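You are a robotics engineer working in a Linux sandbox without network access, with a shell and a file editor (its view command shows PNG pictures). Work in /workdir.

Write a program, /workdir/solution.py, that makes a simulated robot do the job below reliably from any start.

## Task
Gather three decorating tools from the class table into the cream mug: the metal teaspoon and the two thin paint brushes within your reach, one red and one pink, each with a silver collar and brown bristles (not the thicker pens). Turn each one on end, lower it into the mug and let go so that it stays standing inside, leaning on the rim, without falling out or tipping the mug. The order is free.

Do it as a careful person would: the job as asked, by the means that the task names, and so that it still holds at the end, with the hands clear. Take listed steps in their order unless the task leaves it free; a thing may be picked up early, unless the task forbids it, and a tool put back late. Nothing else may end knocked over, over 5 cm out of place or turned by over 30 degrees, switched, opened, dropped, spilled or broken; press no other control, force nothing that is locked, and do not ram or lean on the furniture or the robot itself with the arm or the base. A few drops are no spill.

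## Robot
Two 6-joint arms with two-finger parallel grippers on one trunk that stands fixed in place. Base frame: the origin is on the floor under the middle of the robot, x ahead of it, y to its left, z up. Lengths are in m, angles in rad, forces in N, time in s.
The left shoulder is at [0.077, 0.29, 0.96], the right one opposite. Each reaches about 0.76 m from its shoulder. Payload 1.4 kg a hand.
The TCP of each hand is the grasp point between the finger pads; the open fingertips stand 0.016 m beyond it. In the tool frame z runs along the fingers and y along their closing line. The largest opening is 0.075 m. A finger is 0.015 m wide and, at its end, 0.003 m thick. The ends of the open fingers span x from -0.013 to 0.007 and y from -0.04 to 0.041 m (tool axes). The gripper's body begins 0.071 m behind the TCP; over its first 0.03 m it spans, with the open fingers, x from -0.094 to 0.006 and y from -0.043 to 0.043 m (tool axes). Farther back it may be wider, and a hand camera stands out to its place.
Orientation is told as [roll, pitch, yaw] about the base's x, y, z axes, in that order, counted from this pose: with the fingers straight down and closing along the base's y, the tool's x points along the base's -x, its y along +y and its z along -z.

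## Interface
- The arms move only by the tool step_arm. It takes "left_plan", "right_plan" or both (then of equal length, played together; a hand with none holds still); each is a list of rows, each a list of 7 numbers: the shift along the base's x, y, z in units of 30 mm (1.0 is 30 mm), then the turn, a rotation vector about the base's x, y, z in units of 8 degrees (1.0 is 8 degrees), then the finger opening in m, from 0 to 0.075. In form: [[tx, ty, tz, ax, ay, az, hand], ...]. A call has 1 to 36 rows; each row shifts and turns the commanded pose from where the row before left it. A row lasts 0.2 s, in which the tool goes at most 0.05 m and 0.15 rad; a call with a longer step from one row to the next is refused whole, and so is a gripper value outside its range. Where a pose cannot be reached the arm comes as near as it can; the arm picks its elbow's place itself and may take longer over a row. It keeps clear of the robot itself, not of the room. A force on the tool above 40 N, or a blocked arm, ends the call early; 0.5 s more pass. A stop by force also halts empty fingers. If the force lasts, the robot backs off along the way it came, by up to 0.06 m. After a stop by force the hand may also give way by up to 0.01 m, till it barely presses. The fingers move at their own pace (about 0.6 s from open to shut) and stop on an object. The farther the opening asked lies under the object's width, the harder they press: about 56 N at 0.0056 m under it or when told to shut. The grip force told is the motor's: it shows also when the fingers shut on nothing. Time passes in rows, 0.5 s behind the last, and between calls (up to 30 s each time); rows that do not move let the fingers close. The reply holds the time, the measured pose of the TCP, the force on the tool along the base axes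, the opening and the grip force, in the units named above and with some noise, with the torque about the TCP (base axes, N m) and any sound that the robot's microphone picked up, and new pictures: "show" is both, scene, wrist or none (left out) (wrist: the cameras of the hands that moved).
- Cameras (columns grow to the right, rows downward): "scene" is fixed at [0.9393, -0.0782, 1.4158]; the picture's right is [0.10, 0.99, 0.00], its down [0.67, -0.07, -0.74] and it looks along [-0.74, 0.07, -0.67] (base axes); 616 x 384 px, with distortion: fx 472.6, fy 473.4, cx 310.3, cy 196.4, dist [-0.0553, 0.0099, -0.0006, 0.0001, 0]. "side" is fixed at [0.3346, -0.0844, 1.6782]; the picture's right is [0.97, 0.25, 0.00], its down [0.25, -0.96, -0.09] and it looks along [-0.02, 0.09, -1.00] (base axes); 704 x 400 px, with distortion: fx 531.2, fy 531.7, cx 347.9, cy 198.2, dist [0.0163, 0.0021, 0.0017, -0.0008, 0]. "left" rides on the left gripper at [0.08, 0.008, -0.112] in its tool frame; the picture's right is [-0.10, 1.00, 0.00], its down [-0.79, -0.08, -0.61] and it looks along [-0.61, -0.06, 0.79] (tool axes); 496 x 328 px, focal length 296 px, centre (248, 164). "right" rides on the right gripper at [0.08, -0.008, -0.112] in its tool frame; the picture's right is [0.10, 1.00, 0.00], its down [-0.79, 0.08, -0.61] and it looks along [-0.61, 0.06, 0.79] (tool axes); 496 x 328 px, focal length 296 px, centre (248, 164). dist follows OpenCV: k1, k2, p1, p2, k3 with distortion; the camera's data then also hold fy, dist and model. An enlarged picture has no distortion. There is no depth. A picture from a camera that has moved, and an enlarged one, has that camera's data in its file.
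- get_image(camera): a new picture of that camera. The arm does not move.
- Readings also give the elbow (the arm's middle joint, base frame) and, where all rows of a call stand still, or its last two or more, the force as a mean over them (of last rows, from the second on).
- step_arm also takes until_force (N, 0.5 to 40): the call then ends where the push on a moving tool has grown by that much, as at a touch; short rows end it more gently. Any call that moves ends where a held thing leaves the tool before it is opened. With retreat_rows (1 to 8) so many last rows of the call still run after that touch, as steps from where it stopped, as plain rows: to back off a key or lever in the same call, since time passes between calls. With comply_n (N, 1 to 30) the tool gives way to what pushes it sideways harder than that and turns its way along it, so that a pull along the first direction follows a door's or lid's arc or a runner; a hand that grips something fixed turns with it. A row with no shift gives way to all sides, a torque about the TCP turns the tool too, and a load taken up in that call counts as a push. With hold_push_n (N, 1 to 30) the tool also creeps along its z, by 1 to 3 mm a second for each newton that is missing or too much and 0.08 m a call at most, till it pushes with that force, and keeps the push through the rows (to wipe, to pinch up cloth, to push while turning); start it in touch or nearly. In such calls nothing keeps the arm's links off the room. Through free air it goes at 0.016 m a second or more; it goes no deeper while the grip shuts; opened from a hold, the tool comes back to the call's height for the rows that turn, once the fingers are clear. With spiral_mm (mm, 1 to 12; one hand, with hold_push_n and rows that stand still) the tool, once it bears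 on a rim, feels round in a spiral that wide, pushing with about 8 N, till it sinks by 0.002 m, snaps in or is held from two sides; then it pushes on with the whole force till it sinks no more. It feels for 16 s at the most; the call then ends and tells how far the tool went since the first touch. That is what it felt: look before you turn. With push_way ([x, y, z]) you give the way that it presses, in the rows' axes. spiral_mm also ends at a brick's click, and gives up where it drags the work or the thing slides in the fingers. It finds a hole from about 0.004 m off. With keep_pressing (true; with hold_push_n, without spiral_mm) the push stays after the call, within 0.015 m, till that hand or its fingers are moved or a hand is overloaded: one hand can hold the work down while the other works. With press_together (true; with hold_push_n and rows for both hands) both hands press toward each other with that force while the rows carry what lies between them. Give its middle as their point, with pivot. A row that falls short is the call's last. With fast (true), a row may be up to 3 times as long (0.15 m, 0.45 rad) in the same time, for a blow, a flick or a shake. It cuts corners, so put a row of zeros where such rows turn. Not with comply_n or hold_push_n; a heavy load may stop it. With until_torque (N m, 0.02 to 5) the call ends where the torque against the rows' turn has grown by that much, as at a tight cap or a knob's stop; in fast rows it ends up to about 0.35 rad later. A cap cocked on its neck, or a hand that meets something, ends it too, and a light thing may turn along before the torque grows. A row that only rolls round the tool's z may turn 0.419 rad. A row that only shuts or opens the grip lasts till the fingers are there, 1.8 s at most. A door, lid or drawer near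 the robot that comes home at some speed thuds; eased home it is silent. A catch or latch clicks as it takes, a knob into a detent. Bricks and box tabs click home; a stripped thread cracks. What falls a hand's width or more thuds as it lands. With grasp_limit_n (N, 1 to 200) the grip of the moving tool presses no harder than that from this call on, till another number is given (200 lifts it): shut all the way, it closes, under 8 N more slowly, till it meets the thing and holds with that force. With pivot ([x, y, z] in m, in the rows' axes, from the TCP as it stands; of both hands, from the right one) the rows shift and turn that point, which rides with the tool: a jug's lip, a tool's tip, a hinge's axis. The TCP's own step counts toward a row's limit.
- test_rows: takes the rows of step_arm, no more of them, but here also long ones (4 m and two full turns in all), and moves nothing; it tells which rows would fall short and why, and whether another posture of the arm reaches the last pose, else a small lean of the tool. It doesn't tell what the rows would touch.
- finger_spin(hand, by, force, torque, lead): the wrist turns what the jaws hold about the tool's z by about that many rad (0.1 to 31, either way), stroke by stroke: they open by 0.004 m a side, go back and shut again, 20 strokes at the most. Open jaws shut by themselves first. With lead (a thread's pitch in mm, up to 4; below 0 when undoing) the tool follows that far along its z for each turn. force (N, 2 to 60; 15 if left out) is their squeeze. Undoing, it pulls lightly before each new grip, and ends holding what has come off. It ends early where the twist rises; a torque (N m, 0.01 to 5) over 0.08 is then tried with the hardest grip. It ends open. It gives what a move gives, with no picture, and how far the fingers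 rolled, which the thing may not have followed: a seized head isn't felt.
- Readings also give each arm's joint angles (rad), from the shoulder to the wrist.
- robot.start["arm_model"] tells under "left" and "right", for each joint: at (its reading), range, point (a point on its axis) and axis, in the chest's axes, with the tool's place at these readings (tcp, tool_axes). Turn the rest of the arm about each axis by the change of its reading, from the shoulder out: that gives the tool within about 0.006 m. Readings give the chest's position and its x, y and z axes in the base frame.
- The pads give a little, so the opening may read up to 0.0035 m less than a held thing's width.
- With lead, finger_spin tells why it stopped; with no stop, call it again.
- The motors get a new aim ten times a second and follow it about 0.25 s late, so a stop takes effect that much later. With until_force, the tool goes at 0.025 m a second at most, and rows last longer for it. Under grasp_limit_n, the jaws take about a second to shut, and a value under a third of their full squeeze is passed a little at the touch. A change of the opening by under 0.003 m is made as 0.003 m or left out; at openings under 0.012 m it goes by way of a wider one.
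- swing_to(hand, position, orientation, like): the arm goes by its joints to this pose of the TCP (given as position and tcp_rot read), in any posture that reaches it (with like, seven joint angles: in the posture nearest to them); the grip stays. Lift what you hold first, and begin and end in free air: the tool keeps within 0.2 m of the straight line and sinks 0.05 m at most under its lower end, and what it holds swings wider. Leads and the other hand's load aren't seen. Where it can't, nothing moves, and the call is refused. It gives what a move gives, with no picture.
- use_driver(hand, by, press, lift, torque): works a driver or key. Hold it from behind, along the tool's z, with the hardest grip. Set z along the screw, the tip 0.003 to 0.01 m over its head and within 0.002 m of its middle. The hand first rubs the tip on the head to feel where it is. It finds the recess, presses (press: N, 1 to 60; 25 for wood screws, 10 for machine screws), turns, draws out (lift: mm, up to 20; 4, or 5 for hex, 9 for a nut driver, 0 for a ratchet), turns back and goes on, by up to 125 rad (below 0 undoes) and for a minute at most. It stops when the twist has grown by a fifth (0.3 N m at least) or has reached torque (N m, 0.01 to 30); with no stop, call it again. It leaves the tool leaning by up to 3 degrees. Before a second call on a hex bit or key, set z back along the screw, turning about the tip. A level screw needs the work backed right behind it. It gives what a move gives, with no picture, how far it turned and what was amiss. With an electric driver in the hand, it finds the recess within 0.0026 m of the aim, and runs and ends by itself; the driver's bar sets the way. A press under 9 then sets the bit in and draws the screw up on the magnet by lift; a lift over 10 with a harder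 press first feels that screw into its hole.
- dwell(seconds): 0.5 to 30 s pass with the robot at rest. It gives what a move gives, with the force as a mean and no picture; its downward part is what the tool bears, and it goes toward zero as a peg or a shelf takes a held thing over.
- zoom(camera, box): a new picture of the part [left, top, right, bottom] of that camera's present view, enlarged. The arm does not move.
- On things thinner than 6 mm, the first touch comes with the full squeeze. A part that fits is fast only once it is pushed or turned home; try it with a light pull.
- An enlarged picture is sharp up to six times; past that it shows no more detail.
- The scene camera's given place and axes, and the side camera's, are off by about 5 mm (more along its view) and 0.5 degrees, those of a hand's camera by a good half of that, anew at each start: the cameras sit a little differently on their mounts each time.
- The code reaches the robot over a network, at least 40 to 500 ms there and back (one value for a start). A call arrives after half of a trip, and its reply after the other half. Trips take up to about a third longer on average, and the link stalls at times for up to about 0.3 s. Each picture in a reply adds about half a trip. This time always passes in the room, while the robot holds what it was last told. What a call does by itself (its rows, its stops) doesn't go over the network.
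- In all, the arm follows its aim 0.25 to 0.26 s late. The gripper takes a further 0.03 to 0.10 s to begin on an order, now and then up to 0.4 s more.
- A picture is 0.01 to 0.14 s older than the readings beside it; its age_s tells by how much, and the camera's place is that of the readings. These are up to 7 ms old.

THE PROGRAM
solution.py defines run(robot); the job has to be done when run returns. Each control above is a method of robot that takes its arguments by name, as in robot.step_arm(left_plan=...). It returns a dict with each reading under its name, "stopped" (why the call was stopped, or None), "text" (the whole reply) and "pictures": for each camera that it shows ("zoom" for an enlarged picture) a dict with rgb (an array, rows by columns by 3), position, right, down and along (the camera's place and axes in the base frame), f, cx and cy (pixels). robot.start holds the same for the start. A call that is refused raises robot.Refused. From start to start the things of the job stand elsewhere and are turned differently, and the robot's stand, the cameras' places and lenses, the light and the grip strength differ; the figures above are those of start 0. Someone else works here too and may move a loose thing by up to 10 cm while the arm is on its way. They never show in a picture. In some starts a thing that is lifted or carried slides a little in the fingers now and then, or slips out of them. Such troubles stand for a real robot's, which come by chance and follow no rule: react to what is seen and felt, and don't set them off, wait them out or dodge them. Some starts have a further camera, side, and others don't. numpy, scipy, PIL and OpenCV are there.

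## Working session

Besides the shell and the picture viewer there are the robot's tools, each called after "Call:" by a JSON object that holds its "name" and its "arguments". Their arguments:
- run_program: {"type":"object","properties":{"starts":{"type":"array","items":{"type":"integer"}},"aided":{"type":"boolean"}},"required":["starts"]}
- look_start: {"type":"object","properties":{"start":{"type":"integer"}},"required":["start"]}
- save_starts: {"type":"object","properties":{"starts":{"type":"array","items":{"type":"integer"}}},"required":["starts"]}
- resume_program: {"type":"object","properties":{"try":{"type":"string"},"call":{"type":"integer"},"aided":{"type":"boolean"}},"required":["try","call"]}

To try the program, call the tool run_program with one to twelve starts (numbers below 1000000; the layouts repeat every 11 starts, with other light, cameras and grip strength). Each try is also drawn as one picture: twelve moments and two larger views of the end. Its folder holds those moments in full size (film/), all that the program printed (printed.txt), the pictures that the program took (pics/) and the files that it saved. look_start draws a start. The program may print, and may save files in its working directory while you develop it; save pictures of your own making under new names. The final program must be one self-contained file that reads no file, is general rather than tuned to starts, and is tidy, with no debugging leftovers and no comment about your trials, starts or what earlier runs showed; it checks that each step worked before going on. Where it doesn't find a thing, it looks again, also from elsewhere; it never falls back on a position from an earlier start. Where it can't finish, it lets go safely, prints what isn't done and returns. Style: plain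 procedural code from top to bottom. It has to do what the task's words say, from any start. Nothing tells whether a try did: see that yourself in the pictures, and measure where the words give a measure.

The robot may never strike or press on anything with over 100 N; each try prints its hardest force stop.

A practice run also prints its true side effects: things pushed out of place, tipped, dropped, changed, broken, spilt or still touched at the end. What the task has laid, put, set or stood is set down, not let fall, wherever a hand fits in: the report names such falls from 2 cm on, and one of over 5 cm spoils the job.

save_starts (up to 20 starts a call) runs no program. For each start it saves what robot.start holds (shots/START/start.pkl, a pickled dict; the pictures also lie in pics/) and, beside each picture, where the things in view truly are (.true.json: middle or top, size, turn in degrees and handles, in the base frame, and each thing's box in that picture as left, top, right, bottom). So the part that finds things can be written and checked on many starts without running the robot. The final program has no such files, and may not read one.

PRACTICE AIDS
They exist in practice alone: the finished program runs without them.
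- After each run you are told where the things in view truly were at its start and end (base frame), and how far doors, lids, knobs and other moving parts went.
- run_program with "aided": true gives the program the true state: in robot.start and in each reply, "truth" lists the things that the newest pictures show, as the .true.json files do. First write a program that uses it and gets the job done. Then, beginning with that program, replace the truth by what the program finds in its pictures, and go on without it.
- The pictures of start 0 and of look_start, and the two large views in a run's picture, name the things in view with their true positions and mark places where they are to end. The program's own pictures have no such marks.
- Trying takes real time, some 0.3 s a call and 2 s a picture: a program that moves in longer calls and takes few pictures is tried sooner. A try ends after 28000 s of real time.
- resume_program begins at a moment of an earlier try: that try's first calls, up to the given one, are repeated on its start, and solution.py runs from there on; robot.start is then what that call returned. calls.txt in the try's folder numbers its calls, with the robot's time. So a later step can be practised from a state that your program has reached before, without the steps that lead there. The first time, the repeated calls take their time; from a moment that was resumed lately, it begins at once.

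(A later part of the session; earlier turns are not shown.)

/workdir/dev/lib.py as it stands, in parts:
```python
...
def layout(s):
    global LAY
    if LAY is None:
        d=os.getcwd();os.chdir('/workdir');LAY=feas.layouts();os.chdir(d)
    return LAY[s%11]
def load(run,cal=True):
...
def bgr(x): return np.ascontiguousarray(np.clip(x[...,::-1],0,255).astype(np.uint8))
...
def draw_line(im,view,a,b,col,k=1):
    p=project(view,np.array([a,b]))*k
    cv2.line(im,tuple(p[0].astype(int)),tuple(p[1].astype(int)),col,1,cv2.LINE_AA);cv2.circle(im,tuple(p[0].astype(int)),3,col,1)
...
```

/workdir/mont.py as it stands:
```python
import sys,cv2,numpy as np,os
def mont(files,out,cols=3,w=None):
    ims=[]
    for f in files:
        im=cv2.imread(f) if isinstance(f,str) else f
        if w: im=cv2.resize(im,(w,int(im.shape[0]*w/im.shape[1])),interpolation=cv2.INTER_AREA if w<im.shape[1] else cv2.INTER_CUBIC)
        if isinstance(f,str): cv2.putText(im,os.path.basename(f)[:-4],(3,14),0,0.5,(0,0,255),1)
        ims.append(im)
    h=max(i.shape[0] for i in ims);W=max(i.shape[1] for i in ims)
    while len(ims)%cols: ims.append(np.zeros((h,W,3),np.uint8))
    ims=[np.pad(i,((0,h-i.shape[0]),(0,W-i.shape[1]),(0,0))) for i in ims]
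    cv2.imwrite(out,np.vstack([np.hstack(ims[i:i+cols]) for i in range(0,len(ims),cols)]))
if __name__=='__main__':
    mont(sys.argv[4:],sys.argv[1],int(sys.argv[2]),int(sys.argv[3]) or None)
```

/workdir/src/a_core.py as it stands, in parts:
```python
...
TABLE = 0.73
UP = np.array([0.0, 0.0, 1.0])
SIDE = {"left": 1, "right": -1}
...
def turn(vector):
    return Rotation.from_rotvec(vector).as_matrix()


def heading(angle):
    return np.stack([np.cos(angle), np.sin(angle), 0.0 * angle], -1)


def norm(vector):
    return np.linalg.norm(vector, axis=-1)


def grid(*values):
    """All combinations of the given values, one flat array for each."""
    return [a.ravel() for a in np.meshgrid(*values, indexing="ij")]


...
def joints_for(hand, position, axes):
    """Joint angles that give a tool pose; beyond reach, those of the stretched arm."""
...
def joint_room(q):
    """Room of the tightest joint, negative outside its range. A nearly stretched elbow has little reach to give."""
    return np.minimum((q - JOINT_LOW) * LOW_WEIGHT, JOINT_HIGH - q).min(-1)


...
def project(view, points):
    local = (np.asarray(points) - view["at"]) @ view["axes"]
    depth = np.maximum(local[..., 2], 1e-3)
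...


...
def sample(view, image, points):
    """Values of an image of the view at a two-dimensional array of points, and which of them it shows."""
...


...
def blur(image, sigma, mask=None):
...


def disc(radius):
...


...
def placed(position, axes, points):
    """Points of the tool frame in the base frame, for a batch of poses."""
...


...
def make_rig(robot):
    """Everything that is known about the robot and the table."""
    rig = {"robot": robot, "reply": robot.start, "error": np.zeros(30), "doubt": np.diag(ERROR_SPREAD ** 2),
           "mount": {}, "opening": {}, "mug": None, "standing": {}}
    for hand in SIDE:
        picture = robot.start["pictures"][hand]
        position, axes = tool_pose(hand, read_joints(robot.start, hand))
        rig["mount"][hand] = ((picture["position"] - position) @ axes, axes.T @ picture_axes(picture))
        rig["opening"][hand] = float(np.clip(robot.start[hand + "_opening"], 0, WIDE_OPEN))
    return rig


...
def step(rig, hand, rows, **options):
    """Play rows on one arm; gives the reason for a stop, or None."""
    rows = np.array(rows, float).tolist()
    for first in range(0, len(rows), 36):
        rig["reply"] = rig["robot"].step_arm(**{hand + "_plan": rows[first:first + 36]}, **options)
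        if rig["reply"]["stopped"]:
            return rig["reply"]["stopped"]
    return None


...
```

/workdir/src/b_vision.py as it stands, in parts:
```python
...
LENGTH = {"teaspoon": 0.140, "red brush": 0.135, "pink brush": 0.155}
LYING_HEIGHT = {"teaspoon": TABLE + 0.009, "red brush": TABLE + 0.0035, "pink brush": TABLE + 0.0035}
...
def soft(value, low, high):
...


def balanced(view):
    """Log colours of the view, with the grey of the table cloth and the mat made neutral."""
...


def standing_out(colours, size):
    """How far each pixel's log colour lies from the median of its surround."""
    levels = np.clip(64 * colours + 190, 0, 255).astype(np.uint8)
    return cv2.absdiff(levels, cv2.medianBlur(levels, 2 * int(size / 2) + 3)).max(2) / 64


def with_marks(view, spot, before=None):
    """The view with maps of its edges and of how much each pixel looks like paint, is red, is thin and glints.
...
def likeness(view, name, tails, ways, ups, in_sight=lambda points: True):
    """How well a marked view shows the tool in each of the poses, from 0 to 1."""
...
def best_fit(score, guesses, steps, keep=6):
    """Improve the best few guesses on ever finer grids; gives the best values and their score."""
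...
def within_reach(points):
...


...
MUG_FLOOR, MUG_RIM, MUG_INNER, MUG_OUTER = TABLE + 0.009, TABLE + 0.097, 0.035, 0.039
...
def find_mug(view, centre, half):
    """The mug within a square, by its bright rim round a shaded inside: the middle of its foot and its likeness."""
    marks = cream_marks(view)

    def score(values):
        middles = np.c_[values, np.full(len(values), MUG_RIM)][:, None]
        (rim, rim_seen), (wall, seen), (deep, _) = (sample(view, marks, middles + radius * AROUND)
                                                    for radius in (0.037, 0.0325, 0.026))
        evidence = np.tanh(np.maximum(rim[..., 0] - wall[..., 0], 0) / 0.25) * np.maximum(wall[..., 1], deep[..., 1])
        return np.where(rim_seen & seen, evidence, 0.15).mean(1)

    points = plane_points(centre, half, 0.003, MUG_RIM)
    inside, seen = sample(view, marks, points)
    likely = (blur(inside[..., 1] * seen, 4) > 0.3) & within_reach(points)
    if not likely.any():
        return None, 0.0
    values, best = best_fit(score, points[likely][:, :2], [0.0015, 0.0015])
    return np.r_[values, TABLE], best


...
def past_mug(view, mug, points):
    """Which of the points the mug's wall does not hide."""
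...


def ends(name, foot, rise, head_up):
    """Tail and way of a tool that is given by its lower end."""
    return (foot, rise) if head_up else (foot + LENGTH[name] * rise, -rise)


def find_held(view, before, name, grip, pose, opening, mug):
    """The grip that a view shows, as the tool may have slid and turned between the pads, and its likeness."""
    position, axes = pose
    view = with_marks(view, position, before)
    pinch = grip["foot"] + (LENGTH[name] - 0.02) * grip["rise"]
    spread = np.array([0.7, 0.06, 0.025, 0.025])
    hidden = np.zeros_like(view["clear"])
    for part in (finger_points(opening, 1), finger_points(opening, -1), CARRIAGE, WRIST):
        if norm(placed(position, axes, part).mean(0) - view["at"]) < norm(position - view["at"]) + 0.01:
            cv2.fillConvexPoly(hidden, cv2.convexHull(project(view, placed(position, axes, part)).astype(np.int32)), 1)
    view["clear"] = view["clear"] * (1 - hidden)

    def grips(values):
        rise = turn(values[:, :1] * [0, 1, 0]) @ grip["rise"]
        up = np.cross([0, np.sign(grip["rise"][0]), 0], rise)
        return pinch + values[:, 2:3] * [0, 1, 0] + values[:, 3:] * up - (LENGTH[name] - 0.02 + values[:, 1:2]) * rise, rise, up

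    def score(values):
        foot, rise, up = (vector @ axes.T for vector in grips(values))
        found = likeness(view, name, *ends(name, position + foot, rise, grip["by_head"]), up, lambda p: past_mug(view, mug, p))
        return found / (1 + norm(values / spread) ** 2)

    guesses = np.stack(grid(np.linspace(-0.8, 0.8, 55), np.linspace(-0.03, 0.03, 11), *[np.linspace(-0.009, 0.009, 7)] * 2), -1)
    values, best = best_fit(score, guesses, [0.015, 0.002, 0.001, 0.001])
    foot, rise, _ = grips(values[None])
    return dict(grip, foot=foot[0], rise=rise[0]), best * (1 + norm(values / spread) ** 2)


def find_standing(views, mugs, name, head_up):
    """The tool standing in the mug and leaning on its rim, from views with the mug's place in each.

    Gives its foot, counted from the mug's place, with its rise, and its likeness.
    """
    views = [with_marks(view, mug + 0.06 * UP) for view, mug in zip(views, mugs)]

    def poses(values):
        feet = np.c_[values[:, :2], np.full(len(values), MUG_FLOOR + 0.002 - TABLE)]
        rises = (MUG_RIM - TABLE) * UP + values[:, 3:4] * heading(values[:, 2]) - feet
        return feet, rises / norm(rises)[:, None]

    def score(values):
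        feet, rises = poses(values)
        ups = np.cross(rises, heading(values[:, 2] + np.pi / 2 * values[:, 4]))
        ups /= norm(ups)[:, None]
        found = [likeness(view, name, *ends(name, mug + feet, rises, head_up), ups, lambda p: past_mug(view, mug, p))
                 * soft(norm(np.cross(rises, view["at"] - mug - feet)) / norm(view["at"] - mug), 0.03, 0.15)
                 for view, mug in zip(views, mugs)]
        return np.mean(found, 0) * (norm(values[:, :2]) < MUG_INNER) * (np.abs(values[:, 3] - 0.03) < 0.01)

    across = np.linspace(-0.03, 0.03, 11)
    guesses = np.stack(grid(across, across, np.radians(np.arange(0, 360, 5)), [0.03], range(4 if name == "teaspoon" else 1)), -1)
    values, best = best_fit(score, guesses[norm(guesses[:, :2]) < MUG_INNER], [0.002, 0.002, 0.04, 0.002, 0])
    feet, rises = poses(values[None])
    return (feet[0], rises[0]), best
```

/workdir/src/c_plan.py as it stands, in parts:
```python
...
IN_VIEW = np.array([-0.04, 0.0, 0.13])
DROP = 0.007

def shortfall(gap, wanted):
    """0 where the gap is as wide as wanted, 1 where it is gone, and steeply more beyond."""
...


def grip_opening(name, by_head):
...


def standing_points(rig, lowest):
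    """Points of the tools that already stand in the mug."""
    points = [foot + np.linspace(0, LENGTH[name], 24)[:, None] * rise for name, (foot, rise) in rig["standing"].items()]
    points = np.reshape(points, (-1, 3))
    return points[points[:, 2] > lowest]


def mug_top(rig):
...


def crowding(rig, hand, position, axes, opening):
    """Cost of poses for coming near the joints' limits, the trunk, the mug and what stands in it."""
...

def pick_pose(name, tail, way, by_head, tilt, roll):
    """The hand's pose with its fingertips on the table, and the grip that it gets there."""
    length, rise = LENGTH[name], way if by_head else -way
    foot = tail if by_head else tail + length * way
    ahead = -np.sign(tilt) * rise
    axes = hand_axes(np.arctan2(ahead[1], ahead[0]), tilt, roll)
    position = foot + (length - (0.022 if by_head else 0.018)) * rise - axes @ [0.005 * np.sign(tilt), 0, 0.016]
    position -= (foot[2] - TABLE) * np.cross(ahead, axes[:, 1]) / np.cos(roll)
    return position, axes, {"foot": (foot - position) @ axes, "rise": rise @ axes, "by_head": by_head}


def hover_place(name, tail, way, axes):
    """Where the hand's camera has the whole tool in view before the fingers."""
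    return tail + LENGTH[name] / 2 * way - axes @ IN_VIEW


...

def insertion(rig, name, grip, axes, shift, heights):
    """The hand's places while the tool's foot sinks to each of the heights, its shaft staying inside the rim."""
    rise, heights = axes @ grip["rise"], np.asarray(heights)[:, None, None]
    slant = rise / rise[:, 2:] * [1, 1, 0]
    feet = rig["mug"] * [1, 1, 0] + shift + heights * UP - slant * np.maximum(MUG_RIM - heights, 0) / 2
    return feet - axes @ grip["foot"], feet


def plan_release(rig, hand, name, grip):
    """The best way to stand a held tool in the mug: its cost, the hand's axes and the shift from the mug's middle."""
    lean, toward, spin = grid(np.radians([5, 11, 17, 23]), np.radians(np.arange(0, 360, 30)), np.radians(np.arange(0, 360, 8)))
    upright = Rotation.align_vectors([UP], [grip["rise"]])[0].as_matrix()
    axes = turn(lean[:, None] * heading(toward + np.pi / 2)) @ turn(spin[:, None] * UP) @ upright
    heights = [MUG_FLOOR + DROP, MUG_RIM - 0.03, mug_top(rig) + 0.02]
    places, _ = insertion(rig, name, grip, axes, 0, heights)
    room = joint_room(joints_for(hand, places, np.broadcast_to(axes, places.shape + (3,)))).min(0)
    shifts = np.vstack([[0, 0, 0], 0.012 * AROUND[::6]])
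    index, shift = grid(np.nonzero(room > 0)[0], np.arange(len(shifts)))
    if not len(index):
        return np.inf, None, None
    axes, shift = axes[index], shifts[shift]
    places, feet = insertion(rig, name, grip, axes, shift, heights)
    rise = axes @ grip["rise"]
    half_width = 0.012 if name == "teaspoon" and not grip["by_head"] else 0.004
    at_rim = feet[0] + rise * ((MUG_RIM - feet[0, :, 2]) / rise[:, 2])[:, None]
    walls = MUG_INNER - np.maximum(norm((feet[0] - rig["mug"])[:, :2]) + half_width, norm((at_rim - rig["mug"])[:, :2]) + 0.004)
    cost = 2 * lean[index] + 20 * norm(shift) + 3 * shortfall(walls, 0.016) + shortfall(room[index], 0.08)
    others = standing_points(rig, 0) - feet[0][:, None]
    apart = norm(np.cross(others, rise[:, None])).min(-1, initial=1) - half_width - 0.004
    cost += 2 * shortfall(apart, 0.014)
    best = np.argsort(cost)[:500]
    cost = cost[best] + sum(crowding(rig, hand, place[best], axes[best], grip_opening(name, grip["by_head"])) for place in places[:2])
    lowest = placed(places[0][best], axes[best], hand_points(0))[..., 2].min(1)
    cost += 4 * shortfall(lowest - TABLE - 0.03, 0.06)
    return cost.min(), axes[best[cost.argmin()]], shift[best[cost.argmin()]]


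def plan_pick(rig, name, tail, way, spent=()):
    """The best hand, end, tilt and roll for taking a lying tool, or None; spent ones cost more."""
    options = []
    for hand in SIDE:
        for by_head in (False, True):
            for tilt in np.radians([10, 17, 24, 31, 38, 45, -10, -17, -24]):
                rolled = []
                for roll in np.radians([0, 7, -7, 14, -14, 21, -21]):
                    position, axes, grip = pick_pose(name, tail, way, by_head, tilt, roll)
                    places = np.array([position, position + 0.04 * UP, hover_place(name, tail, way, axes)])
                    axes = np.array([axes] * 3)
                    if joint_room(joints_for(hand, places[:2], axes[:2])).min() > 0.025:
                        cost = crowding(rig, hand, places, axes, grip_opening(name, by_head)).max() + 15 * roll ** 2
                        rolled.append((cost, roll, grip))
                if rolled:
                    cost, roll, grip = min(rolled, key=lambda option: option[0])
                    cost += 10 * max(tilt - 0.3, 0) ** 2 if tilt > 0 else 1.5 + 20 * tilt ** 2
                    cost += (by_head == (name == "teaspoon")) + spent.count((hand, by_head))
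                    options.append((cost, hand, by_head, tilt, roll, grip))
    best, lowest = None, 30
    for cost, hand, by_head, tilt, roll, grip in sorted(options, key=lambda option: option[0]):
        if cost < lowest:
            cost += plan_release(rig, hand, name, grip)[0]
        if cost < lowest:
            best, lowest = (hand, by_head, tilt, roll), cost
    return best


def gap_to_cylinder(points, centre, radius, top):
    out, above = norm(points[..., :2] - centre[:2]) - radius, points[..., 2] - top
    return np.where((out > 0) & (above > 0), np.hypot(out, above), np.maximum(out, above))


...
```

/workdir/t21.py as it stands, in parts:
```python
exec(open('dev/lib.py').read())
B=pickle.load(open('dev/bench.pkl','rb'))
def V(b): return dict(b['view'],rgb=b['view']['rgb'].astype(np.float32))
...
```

View /workdir/v/m.png

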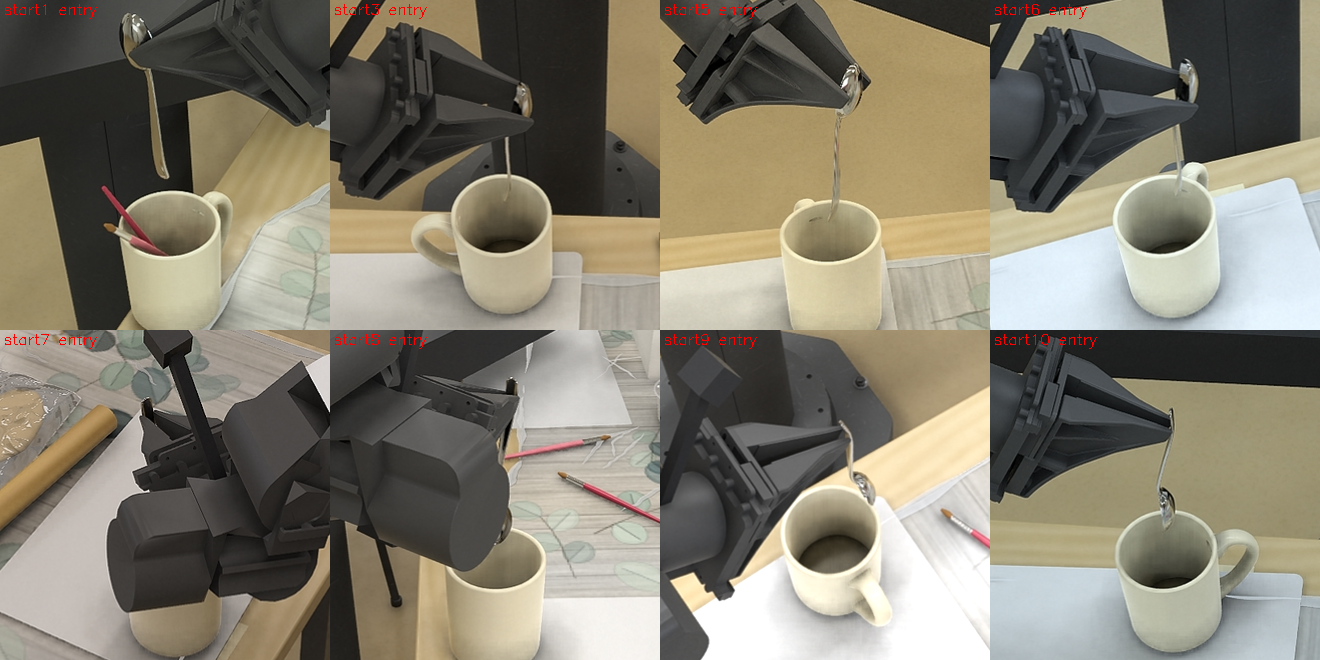

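```bash
cd /workdir && cat > t22.py <<'E'
exec(open('dev/lib.py').read())
B=pickle.load(open('dev/bench.pkl','rb'))
def V(b): return dict(b['view'],rgb=b['view']['rgb'].astype(np.float32))
def job(k):
    b=B[k];s=B[k+1]
    if s['tag']!='scene' or s['run']!=b['run']: return None
    vs=[V(b),V(s)];f=[find_mug(v,s['mug'],0.03) for v in vs];mugs=[x[0] for x in f]
    name=b['name']
    (foot,rise),sc=find_standing(vs,mugs,name,b['grip']['by_head']);t=b['truth'].get(name) or s['truth'].get(name);tm=b['truth'].get('mug') or s['truth'].get('mug')
    mc=tm[0]-0.019*tm[1];err=norm((foot+LENGTH[name]/2*rise-(t[0]-mc))[:2])*1000
    return k,sc,foot,rise,err,mugs,b['standing'][name]
from multiprocessing import Pool
cv2.setNumThreads(1)
R=[r for r in Pool(2).map(job,[k for k,b in enumerate(B[:-1]) if b['tag']=='above' and b['name']==sys.argv[1]]) if r]
out=[]
for k,sc,foot,rise,err,mugs,(pf,pr) in R:
    print(B[k]['run'],B[k]['grip']['by_head'],list(B[k]['standing']),round(sc,2),round(err),'dir fit',np.degrees(np.arctan2(rise[1],rise[0])).round(),'pred',np.degrees(np.arctan2(pr[1],pr[0])).round())
    for b,m in zip(B[k:k+2],mugs):
        v=V(b);c=project(v,m+0.09*UP);h=v['f']*0.075/norm(m+0.1*UP-v['at']);z=120/h
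        im=cv2.warpAffine(bgr(v['rgb']),np.array([[z,0,120-c[0]*z],[0,z,120-c[1]*z]]),(240,240),flags=cv2.INTER_CUBIC);v2=dict(v,f=v['f']*z,cx=120+(v['cx']-c[0])*z,cy=120+(v['cy']-c[1])*z)
        draw_line(im,v2,m+foot,m+foot+LENGTH[sys.argv[1]]*rise,(255,0,0))
        cv2.putText(im,b['run']+' %.2f'%sc,(3,12),0,0.45,(0,0,255),1);out.append(im)
mont(out,'v/m.png',6)
E
python3 t22.py teaspoon
```

```text
008_start0 False ['teaspoon'] 0.17 3 dir fit 99.0 pred 90.0
008_start2 False ['teaspoon'] 0.17 3 dir fit 10.0 pred 0.0
008_start4 True ['teaspoon'] 0.18 22 dir fit -26.0 pred -30.0
009_start1 True ['red brush', 'pink brush', 'teaspoon'] 0.21 15 dir fit -40.0 pred -120.0
009_start10 False ['teaspoon'] 0.17 2 dir fit 91.0 pred 90.0
009_start3 True ['teaspoon'] 0.18 3 dir fit 98.0 pred 90.0
009_start5 True ['teaspoon'] 0.27 1 dir fit 142.0 pred 120.0
009_start6 True ['teaspoon'] 0.18 7 dir fit 82.0 pred 90.0
009_start7 False ['teaspoon'] 0.19 3 dir fit -18.0 pred -30.0
009_start8 False ['teaspoon'] 0.21 3 dir fit 95.0 pred 90.0
009_start9 False ['teaspoon'] 0.27 3 dir fit -123.0 pred 90.0
```

View /workdir/v/m.png

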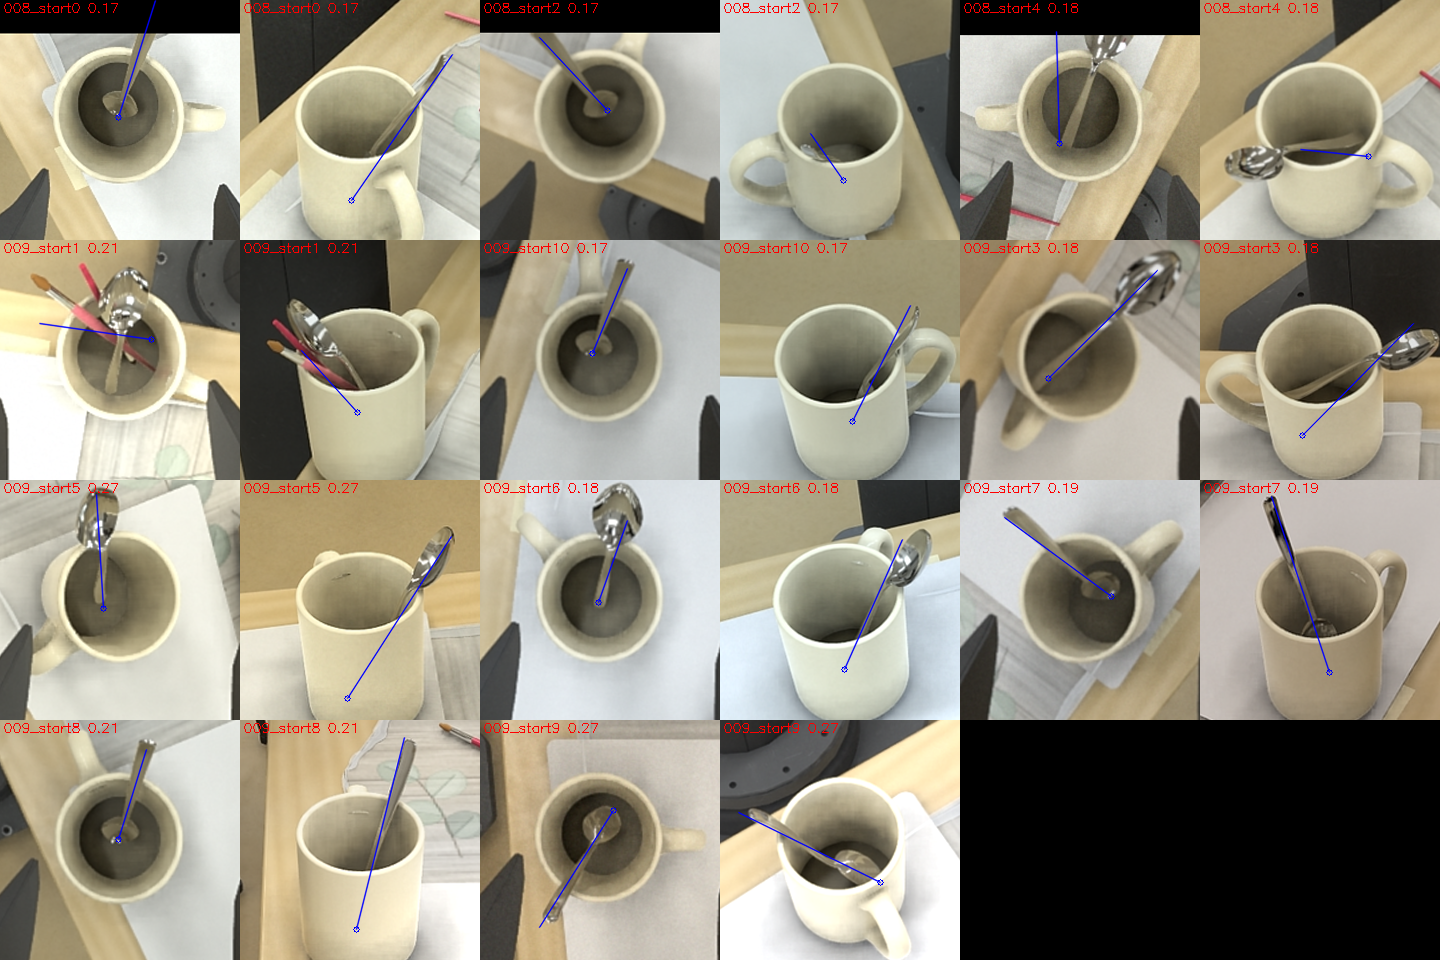

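```bash
cd /workdir && cat > t23.py <<'E'
exec(open('dev/lib.py').read())
B=pickle.load(open('dev/bench.pkl','rb'))
def V(b): return dict(b['view'],rgb=b['view']['rgb'].astype(np.float32))
ang=np.radians(np.arange(0,360,3));out=[]
for k,b in enumerate(B[:-1]):
    if b['tag']!='above': continue
    v=V(b);m,s=find_mug(v,B[k+1]['mug'],0.03)
    pts=m*[1,1,0]+MUG_RIM*UP+np.array([0.036,0.037,0.038])[:,None,None]*heading(ang)
    c,seen=sample(v,balanced(v),pts);l=c[...,1].max(0);d=np.median(l)-l;d*=seen.all(0)
    im=np.full((110,240,3),255,np.uint8)
    for y in(0,0.1,0.2): cv2.line(im,(0,int(95-y*150)),(240,int(95-y*150)),(200,200,200),1)
    cv2.polylines(im,[np.c_[np.arange(120)*2,95-np.clip(d,-0.1,0.55)*150].astype(np.int32)],False,(0,0,0),1)
    cv2.putText(im,b['run'][4:]+' '+''.join(n[0] for n in b['standing']),(3,12),0,0.45,(0,0,255),1);out.append(im)
mont(out,'v/m.png',6)
E
python3 t23.py
```

```text
(no output)
```

View /workdir/v/m.png

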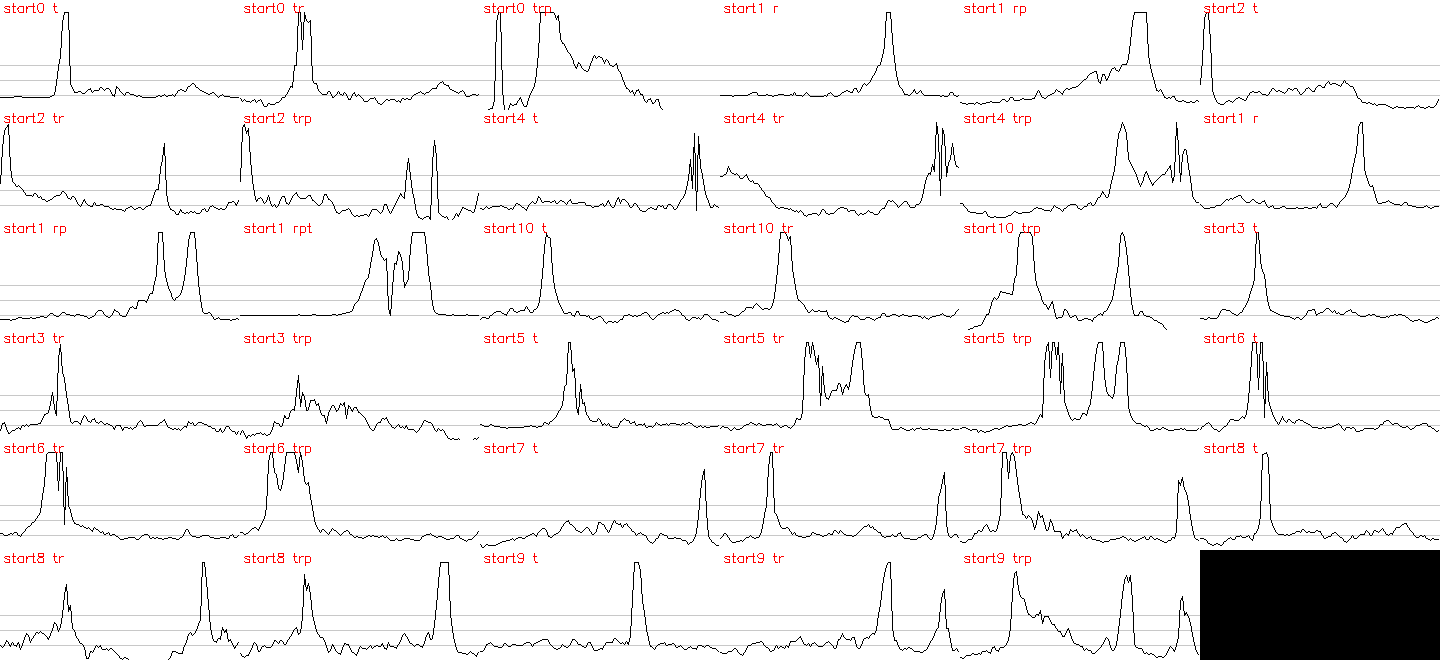

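```bash
cd /workdir
cat > t24.py <<'E'
exec(open('dev/lib.py').read())
B=pickle.load(open('dev/bench.pkl','rb'))
def V(b): return dict(b['view'],rgb=b['view']['rgb'].astype(np.float32))
for tag in('entry','mid','entry_wrist','mid_wrist','in_wrist'):
    r=[]
    for b in B:
        if b['tag']!=tag: continue
        v=V(b);m,s=find_mug(v,b['mug'],0.13);m2,s2=find_mug(v,b['mug'],0.003)
        off=max(find_mug(v,b['mug']+0.04*heading(np.array(a)),0.003)[1] for a in np.arange(6)*1.05)
        r.append((s,norm(m-b['mug'])*1000 if m is not None else -1,s2,off))
    r=np.array(sorted(r));print(tag);print(' score',r[:,0].round(2));print(' err',r[:,1].round().astype(int));print(' at',r[:,2].round(2));print(' off',r[:,3].round(2))
E
python3 t24.py
```

```text
entry
 score [0.42 0.62 0.64 0.69 0.72 0.73 0.74 0.76 0.77 0.78 0.78 0.79 0.8  0.81 0.82 0.82 0.83 0.83 0.84 0.84 0.84 0.84 0.85 0.85 0.85 0.86 0.86 0.86 0.86 0.86 0.87 0.88 0.89 0.9  0.93]
 err [77  2  0  1  1  1  1  1  1  0  0  0  3  6  0  0  2  0  3  1  1  3  1  1  0  1  1  0  0  5  1  0  0  1  3]
 at [0.   0.62 0.64 0.   0.72 0.73 0.74 0.76 0.77 0.78 0.78 0.79 0.8  0.81 0.82 0.82 0.83 0.83 0.84 0.84 0.84 0.84 0.85 0.85 0.85 0.86 0.86 0.86 0.86 0.86 0.87 0.88 0.89 0.9  0.93]
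 off [0.   0.22 0.25 0.23 0.21 0.17 0.35 0.28 0.29 0.28 0.25 0.22 0.24 0.28 0.26 0.3  0.24 0.27 0.22 0.32 0.24 0.19 0.26 0.28 0.28 0.23 0.34 0.19 0.23 0.26 0.31 0.18 0.28 0.39 0.35]
mid
 score [0.39 0.49 0.62 0.62 0.64 0.65 0.67 0.67 0.69 0.71 0.72 0.76 0.77 0.79 0.79 0.81 0.81 0.82 0.83 0.83 0.84 0.85 0.85 0.85 0.85 0.86 0.87 0.87 0.88 0.88 0.89 0.89 0.9  0.91 0.95]
 err [77  4  1  1  3  1  0  1  1  1  0  1  2  0  1  1  1  1  1  1  1  1  1  0  1  1  2  1  4  6  3  0  1  1  5]
 at [0.   0.   0.   0.62 0.64 0.65 0.67 0.67 0.69 0.71 0.72 0.76 0.77 0.79 0.79 0.81 0.81 0.82 0.83 0.83 0.84 0.85 0.85 0.   0.85 0.86 0.87 0.87 0.88 0.88 0.89 0.89 0.9  0.91 0.95]
 off [0.   0.13 0.23 0.2  0.26 0.2  0.27 0.22 0.34 0.26 0.3  0.28 0.23 0.31 0.23 0.31 0.25 0.29 0.29 0.35 0.35 0.35 0.24 0.35 0.22 0.26 0.21 0.31 0.22 0.24 0.29 0.25 0.28 0.33 0.3 ]
entry_wrist
 score [0.   0.   0.   0.   0.   0.   0.   0.   0.   0.13 0.14 0.14 0.14 0.15 0.15 0.16 0.16 0.18 0.19 0.19 0.2  0.2  0.2  0.2  0.2  0.21 0.22 0.23 0.26 0.27 0.31 0.31 0.34 0.35 0.38]
 err [ -1  -1  -1  -1  -1  -1  -1  -1  -1  94 122  67  85 133 136 130 111 104 151 143 138  63  86 150 156 132 159 140 107 126  64  72  11 108  81]
 at [0.   0.   0.   0.   0.   0.   0.   0.   0.   0.   0.   0.   0.   0.   0.   0.   0.   0.   0.   0.   0.   0.   0.   0.   0.   0.   0.   0.   0.   0.   0.3  0.29 0.28 0.   0.29]
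 off [0.   0.   0.   0.   0.   0.   0.   0.   0.   0.   0.   0.   0.   0.   0.   0.   0.   0.   0.   0.   0.   0.   0.   0.   0.   0.   0.   0.   0.   0.   0.24 0.22 0.26 0.   0.  ]
mid_wrist
 score [0.   0.   0.   0.   0.   0.   0.   0.   0.   0.14 0.16 0.16 0.17 0.17 0.17 0.18 0.18 0.19 0.2  0.2  0.22 0.22 0.22 0.22 0.22 0.23 0.26 0.27 0.28 0.31 0.32 0.32 0.33 0.37 0.41]
 err [ -1  -1  -1  -1  -1  -1  -1  -1  -1  90  39 114  83  92 137 156  96 132 100 173 149 158 159 143 185 132  95 172   3  41 103  45  47 102   6]
 at [0.   0.   0.   0.   0.   0.   0.   0.   0.   0.   0.   0.   0.   0.   0.   0.   0.   0.   0.   0.   0.   0.   0.   0.   0.   0.   0.   0.   0.28 0.23 0.   0.23 0.23 0.   0.  ]
 off [0.   0.   0.   0.   0.   0.   0.   0.   0.   0.   0.   0.15 0.   0.   0.   0.   0.13 0.18 0.   0.   0.15 0.   0.   0.   0.   0.   0.   0.16 0.   0.28 0.14 0.   0.27 0.   0.24]
in_wrist
 score [0.12 0.13 0.17 0.17 0.2  0.21 0.23 0.23 0.23 0.23 0.24 0.24 0.25 0.26 0.27 0.27 0.27 0.28 0.28 0.29 0.3  0.3  0.32 0.34 0.35 0.48 0.53 0.55 0.55 0.56 0.6  0.62 0.62 0.63 0.64]
 err [ 77  90  96 129  76  34 136 130  30 133 154 156  19 150  23  62   9   9  20  87  41 162  81  77   8   6   3   4   6   2   3   2   4   2   3]
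 at [0.09 0.05 0.04 0.   0.07 0.   0.   0.   0.   0.37 0.32 0.   0.22 0.08 0.23 0.   0.27 0.28 0.26 0.13 0.23 0.31 0.   0.   0.   0.   0.   0.   0.   0.   0.   0.   0.   0.   0.  ]
 off [0.08 0.1  0.08 0.   0.07 0.12 0.2  0.   0.24 0.17 0.15 0.   0.2  0.08 0.23 0.17 0.   0.   0.   0.11 0.   0.17 0.16 0.2  0.23 0.26 0.   0.28 0.22 0.16 0.19 0.21 0.13 0.2  0.19]
```

```bash
cd /workdir && cp -r src dev/src_before_flow && python3 - <<'E'
import re
def sub(path,old,new):
    s=open(path).read();assert s.count(old)==1,(path,old,s.count(old));open(path,'w').write(s.replace(old,new))
A,Bv,C,D='src/a_core.py','src/b_vision.py','src/c_plan.py','src/d_act.py'
sub(A,'''        rig["reply"] = rig["robot"].step_arm(**{hand + "_plan": rows[first:first + 36]}, **options)
''','''        try:
            rig["reply"] = rig["robot"].step_arm(**{hand + "_plan": rows[first:first + 36]}, **options)
        except rig["robot"].Refused as refusal:
            return f"the move was refused: {refusal}"
''')
sub(A,'''"mount": {}, "opening": {}, "mug": None, "standing": {}}''','''"mount": {}, "opening": {}, "hands": list(SIDE), "mug": None, "standing": {}}''')
sub(Bv,'''    likely = (blur(inside[..., 1] * seen, 4) > 0.3) & within_reach(points)
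''','''    likely = (cv2.dilate(blur(inside[..., 1] * seen, 4), disc(5)) > 0.3) & within_reach(points)
''')
sub(Bv,'''def ends(name, foot, rise, head_up):''','''def without(view, points):
    """The view with the part masked that a solid body round the points covers."""
    return dict(view, clear=cv2.fillConvexPoly(view["clear"].copy(), cv2.convexHull(project(view, points).astype(np.int32)), 0))


def ends(name, foot, rise, head_up):''')
sub(Bv,'''    hidden = np.zeros_like(view["clear"])
''','')
sub(Bv,'''            cv2.fillConvexPoly(hidden, cv2.convexHull(project(view, placed(position, axes, part)).astype(np.int32)), 1)
    view["clear"] = view["clear"] * (1 - hidden)
''','''            view = without(view, placed(position, axes, part))
''')
sub(Bv,'''        rise = turn(values[:, :1] * [0, 1, 0]) @ grip["rise"]
        up = np.cross([0, np.sign(grip["rise"][0]), 0], rise)
''','''        swing = turn(values[:, :1] * [0, 1, 0])
        rise, up = swing @ grip["rise"], swing @ grip["up"]
''')
sub(Bv,'np.linspace(-0.8, 0.8, 55)','np.linspace(-1.5, 1.5, 101)')
sub(Bv,'''    foot, rise, _ = grips(values[None])
    return dict(grip, foot=foot[0], rise=rise[0]),''','''    foot, rise, up = grips(values[None])
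    return dict(grip, foot=foot[0], rise=rise[0], up=up[0]),''')
s=open(Bv).read();s=s[:s.index('def find_standing')]+'''def rim_cover(view, mug, angles):
    """How surely something dark covers the bright rim in each of the directions, seen from above."""
    around = np.radians(np.arange(0, 360, 3))
    ring = mug + (MUG_RIM - TABLE) * UP + np.array([0.036, 0.037, 0.038])[:, None, None] * heading(around)
    colours, seen = sample(view, balanced(view), ring)
    light = colours[..., 1].max(0)
    cover = np.where(seen.all(0), soft(np.median(light) - light, 0.12, 0.33), 0.3)
    return np.interp(angles, around, np.max([np.roll(cover, shift) for shift in range(-3, 4)], 0), period=2 * np.pi)


def leaning(feet, toward, out):
    """Feet and rises, counted from the mug's place, of tools that lean on the rim in the given directions."""
    feet = np.c_[feet, np.full(len(feet), MUG_FLOOR + 0.002 - TABLE)]
    rises = (MUG_RIM - TABLE) * UP + out * heading(toward) - feet
    return feet, rises / norm(rises)[:, None]


def find_standing(views, mugs, name, expected):
    """The tool in the mug, from views with the mug's place in each: how it leans on the rim, and its likeness."""
    views = [with_marks(view, mug + 0.06 * UP) for view, mug in zip(views, mugs)]
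    angles = np.radians(np.arange(0, 360, 5))
    cover = np.prod([np.ones(len(angles))] + [rim_cover(view, mug, angles) for view, mug in zip(views, mugs) if view["camera"] != "scene"], 0)

    def seen(values):
        feet, rises = leaning(values[:, :2], values[:, 2], values[:, 3:4])
        ups = np.cross(rises, heading(values[:, 2] + np.pi / 2 * values[:, 4]))
        ups /= norm(ups)[:, None]
        found = [likeness(view, name, *ends(name, mug + feet, rises, expected["by_head"]), ups, lambda p: past_mug(view, mug, p))
                 * soft(norm(np.cross(rises, view["at"] - mug - feet)) / norm(view["at"] - mug), 0.03, 0.15)
                 for view, mug in zip(views, mugs)]
        possible = (norm(values[:, :2]) < MUG_INNER) & (np.abs(values[:, 3] - 0.03) < 0.01)
        return np.mean(found, 0) * np.interp(values[:, 2], angles, cover, period=2 * np.pi) * possible, feet, rises

    def score(values):
        found, _, rises = seen(values)
        return found / (1 + norm(rises - expected["rise"]) ** 2)

    across = np.linspace(-0.03, 0.03, 11)
    guesses = np.stack(grid(across, across, angles, [0.03], range(4 if name == "teaspoon" else 1)), -1)
    values, _ = best_fit(score, guesses[norm(guesses[:, :2]) < MUG_INNER], [0.002, 0.002, 0.04, 0.002, 0])
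    found, feet, rises = seen(values[None])
    return dict(expected, foot=feet[0], rise=rises[0]), found[0]
'''
open(Bv,'w').write(s)

sub(C,'DROP = 0.007','DROP = 0.006')
sub(C,'''    points = [foot + np.linspace(0, LENGTH[name], 24)[:, None] * rise for name, (foot, rise) in rig["standing"].items()]
    points = np.reshape(points, (-1, 3))
''','''    points = np.zeros((0, 3))
    for name, tool in rig["standing"].items():
        tail, way = ends(name, rig["mug"] + tool["foot"], tool["rise"], tool["by_head"])
        aside = np.cross(UP, way) * (0.011 if name == "teaspoon" else 0) / norm(way[:2])
        shaft = tail + np.linspace(0, LENGTH[name], 24)[:, None] * way
        points = np.vstack([points, shaft, shaft[-5] + aside, shaft[-5] - aside])
''')
sub(C,'''def pick_pose(name, tail, way, by_head, tilt, roll):
    """The hand's pose with its fingertips on the table, and the grip that it gets there."""
    length, rise = LENGTH[name], way if by_head else -way
    foot = tail if by_head else tail + length * way
''','''def blocking(rig, position, axes, spot):
    """Cost of poses for putting the wrist between the scene camera and a spot."""
    sight = (rig["survey"]["at"] - spot) / norm(rig["survey"]["at"] - spot)
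    wrist = placed(position, axes, np.array([[-0.044, 0, depth] for depth in (-0.08, -0.15, -0.22)])) - spot
    return shortfall((norm(np.cross(wrist, sight)) + np.maximum(-wrist @ sight, 0)).min(-1) - 0.05, 0.05)


def pick_pose(pick):
    """The hand's pose with its fingertips on the table, and the grip that it gets there."""
    tail, way, by_head, tilt, roll = (pick[key] for key in ("tail", "way", "by_head", "tilt", "roll"))
    length, rise = LENGTH[pick["name"]], way if by_head else -way
    foot = tail if by_head else tail + length * way
''')
sub(C,'''"rise": rise @ axes, "by_head": by_head}''','''"rise": rise @ axes, "up": UP @ axes, "by_head": by_head}''')
sub(C,'''def hover_place(name, tail, way, axes):
    """Where the hand's camera has the whole tool in view before the fingers."""
    return tail + LENGTH[name] / 2 * way - axes @ IN_VIEW
''','''def hover_place(pick, axes):
    """Where the hand's camera has the whole tool in view before the fingers."""
    return pick["tail"] + LENGTH[pick["name"]] / 2 * pick["way"] - axes @ IN_VIEW
''')
sub(C,'''def insertion(rig, name, grip, axes, shift, heights):''','''def insertion(rig, grip, axes, shift, heights):''')
s=open(C).read().replace('insertion(rig, name, grip,','insertion(rig, grip,');open(C,'w').write(s)
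sub(C,'''    best = np.argsort(cost)[:500]
''','''    for place, foot in ((places[0], MUG_RIM), (places[2], MUG_RIM), (places[2], heights[2] + 0.05)):
        cost += np.minimum(blocking(rig, place, axes, rig["mug"] + (foot - TABLE) * UP), 1)
    best = np.argsort(cost)[:500]
''')
s=open(C).read();a=s.index('def plan_pick');b=s.index('def gap_to_cylinder')
s=s[:a]+'''def pick_cost(rig, pick):
    """Cost of the poses that a pick goes through. Rolled fingers easily pass over the spoon's flat handle."""
    position, axes, _ = pick_pose(pick)
    hover = hover_place(pick, axes)
    places, axes = np.array([position, position + 0.04 * UP, (position + hover) / 2, hover]), np.array([axes] * 4)
    if joint_room(joints_for(pick["hand"], places[:2], axes[:2])).min() < 0.025:
        return np.inf
    spoon, tilt = pick["name"] == "teaspoon", pick["tilt"]
    return (crowding(rig, pick["hand"], places, axes, grip_opening(pick["name"], pick["by_head"])).max()
            + (10 * max(tilt - 0.3, 0) ** 2 if tilt > 0 else 1.5 + 20 * tilt ** 2)
            + (120 if spoon and not pick["by_head"] else 20) * pick["roll"] ** 2 + (pick["by_head"] == spoon))


def plan_pick(rig, name, tail, way, spent):
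    """The best hand, end, tilt and roll for taking a lying tool to the mug, or None; spent ones cost more."""
    options = []
    for hand in rig["hands"]:
        for by_head in (False, True):
            for tilt in np.radians([10, 17, 24, 31, 38, 45, -10, -17, -24]):
                picks = [{"name": name, "tail": tail, "way": way, "hand": hand, "by_head": by_head, "tilt": tilt, "roll": roll}
                         for roll in np.radians([0, 3.5, -3.5, 7, -7, 14, -14, 21, -21])]
                costs = [pick_cost(rig, pick) for pick in picks]
                options.append((min(costs) + spent.count((hand, by_head)), picks[np.argmin(costs)]))
    best, lowest = None, TOO_COSTLY
    for cost, pick in sorted(options, key=lambda option: option[0]):
        if cost < lowest:
            cost += plan_release(rig, pick["hand"], name, pick_pose(pick)[2])[0]
        if cost < lowest:
            best, lowest = pick, cost
    return best


'''+s[b:]
s=s.replace('DROP = 0.006\n','DROP = 0.006\nTOO_COSTLY = 30\n');open(C,'w').write(s)
E
cat > t13.py <<'E'
exec(open('dev/lib.py').read())
from multiprocessing import Pool
K={'teaspoon':'spoon','red brush':'red','pink brush':'pink'}
def job(s):
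    rig=load('006_start%d'%s,False)[0];out=[]
    L=layout(s);rig['mug']=np.r_[L['mug'][0][:2],TABLE];rig['standing']={}
    for name,k in K.items():
        c,u,ln=L[k];tail=np.r_[(c-u*ln/2)[:2],LYING_HEIGHT[name]];t=time.time()
        p=plan_pick(rig,name,tail,u,[]);t=time.time()-t
        if p is None: out.append(f'{s} {k} NONE');continue
        hand=p['hand'];P,R,grip=pick_pose(p)
        cost,Rr,shift=plan_release(rig,hand,name,grip)
        pl,feet=insertion(rig,grip,Rr[None],shift,[MUG_FLOOR+DROP,mug_top(rig)+0.02]);rise=Rr@grip['rise']
        bl=[blocking(rig,pl[i,0],Rr,rig['mug']+h*UP).round(1) for i,h in((0,0.097),(1,0.097),(1,0.17))]
        out.append(' '.join(map(str,[s,k,hand[0],'head' if p['by_head'] else 'tail',np.degrees([p['tilt'],p['roll']]).round(),'pick',round(pick_cost(rig,p),1),'rel',round(cost,1),'block',np.array(bl),'lean',np.degrees(np.arccos(rise[2])).round(),np.degrees(np.arctan2(rise[1],rise[0])).round(),np.degrees(joints_for(hand,pl[0,0],Rr)).round(),f't{t:.1f}'])))
        d=rise[:2]/norm(rise[:2]);f,r=leaning(-0.02*d[None],np.arctan2(d[1:],d[:1]),0.031)
        rig['standing'][name]=dict(foot=f[0],rise=r[0],by_head=p['by_head'])
    return out
for o in Pool(2).map(job,range(11)): print('\n'.join(o))
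E
python3 t13.py
```

```text
0 spoon r tail [24.  0.] pick 0.7 rel 0.3 block [0. 0. 0.] lean 5.0 -30.0 [ 58.  54.  81.  53. 151.  82.] t0.3
0 red r tail [24.  0.] pick 1.5 rel 1.8 block [0. 0. 0.] lean 11.0 120.0 [ 15.  41. 104.  24.  35. -99.] t0.7
0 pink l head [17.  0.] pick 0.0 rel 3.0 block [0. 0. 0.] lean 5.0 -90.0 [-19.  56.  79.  43. 158.  93.] t0.4
1 spoon l head [31.  0.] pick 1.6 rel 0.2 block [0. 0. 0.] lean 5.0 -120.0 [-28.  42.  99.  36. 144.  93.] t0.3
1 red l tail [24.  0.] pick 1.1 rel 1.8 block [0. 0. 0.] lean 11.0 -90.0 [-27.  45.  96.  42. 146.  92.] t0.4
1 pink l head [-10.   0.] pick 2.1 rel 1.7 block [0. 0. 0.] lean 11.0 -150.0 [-30.  38.  95.  43. 160. -91.] t0.2
2 spoon r tail [-10.   0.] pick 2.1 rel 0.5 block [0. 0. 0.] lean 11.0 -0.0 [ 52.  34. 114. -26. 137. -24.] t0.1
2 red l head [31.  0.] pick 0.7 rel 1.9 block [0. 0. 0.] lean 5.0 30.0 [ -56.   49.   88.   35.   36. -100.] t0.3
2 pink l head [24. 14.] pick 1.5 rel 1.8 block [0. 0. 0.] lean 5.0 30.0 [ -57.   49.   89.   33.   29. -101.] t0.3
3 spoon r head [31.  0.] pick 1.6 rel 0.2 block [0. 0. 0.] lean 5.0 -60.0 [ 52.  63.  59.  53. 144.  94.] t0.3
3 red l head [31.  0.] pick 0.6 rel 1.5 block [0. 0. 0.] lean 5.0 -120.0 [-14.  60.  67.  46. 144.  97.] t0.4
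3 pink l tail [24.  0.] pick 1.1 rel 1.8 block [0. 0. 0.] lean 5.0 -180.0 [-14.  59.  70.  38. 155.  99.] t0.3
4 spoon r head [24. -7.] pick 2.6 rel 0.5 block [0. 0. 0.] lean 11.0 -30.0 [ 55.  41. 103.  26. 144. 102.] t0.3
4 red l head [24. -4.] pick 0.8 rel 2.1 block [0. 0. 0.] lean 5.0 -120.0 [-22.  55.  82.  36. 151.  97.] t0.5
4 pink l head [-10.   0.] pick 2.1 rel 2.1 block [0. 0. 0.] lean 11.0 -90.0 [-34.  26. 126. -38. 125. -18.] t0.2
5 spoon r head [24.  0.] pick 1.1 rel 0.6 block [0. 0. 0.] lean 11.0 120.0 [ 15.  64.  59.  46.  35. -98.] t0.1
5 red l tail [31.  0.] pick 1.6 rel 1.8 block [0. 0. 0.] lean 11.0 90.0 [-51.  64.  56.  48.  38. -94.] t0.3
5 pink l head [10. -4.] pick 0.2 rel 3.0 block [0. 0. 0.] lean 11.0 60.0 [-52.  74.  45.  52.  20. -95.] t0.4
6 spoon r head [24.  0.] pick 4.1 rel 0.5 block [0. 0. 0.] lean 11.0 -60.0 [ 41.  43.  99.  41. 145.  85.] t0.2
6 red r tail [24.  0.] pick 1.2 rel 1.8 block [0. 0. 0.] lean 11.0 -30.0 [ 43.  38. 108.  32. 145.  95.] t0.4
6 pink r tail [24.  7.] pick 1.5 rel 1.4 block [0. 0. 0.] lean 5.0 -120.0 [ 45.  47.  94.  49. 154.  74.] t0.3
7 spoon r tail [24.  0.] pick 0.1 rel 0.3 block [0. 0. 0.] lean 5.0 120.0 [ 10.  65.  59.  54.  29. -91.] t0.2
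7 red r tail [31.  0.] pick 1.6 rel 1.8 block [0. 0. 0.] lean 5.0 90.0 [  11.   53.   79.   36.   37. -105.] t0.4
7 pink l head [24.  0.] pick 0.1 rel 2.0 block [0. 0. 0.] lean 5.0 90.0 [ -55.   63.   63.   36.   28. -105.] t0.2
8 spoon r tail [24.  0.] pick 0.1 rel 0.4 block [0. 0. 0.] lean 5.0 -30.0 [ 57.  47.  95.  43. 151.  85.] t0.2
8 red l tail [-10.   0.] pick 3.1 rel 2.6 block [0. 0. 0.] lean 11.0 -150.0 [-28.  45.  88.  26. 160. -75.] t0.2
8 pink l head [ 17. -14.] pick 1.2 rel 2.6 block [0. 0. 0.] lean 11.0 -120.0 [-25.  60.  67.  54. 152.  88.] t0.4
9 spoon r tail [ 24. -14.] pick 7.3 rel 0.3 block [0. 0. 0.] lean 5.0 -30.0 [ 42.  55.  79.  40. 151.  98.] t0.2
9 red r head [31. -7.] pick 1.3 rel 1.8 block [0. 0. 0.] lean 11.0 120.0 [  3.  49.  84.  41.  41. -91.] t0.2
9 pink l tail [31.  0.] pick 1.6 rel 3.1 block [0. 0. 0.] lean 17.0 120.0 [-59.  70.  47.  42.  31. -95.] t0.2
10 spoon r tail [24.  0.] pick 0.1 rel 0.3 block [0. 0. 0.] lean 5.0 90.0 [-10.  38. 113.  49.  31. -67.] t0.2
10 red r tail [24.  7.] pick 1.6 rel 2.6 block [0. 0. 0.] lean 11.0 -60.0 [ 49.  32. 120.  42. 144.  71.] t0.5
10 pink r head [10.  7.] pick 0.5 rel 4.5 block [0. 0. 0.] lean 11.0 90.0 [-13.  29. 137.   9.  21. -92.] t0.3
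```

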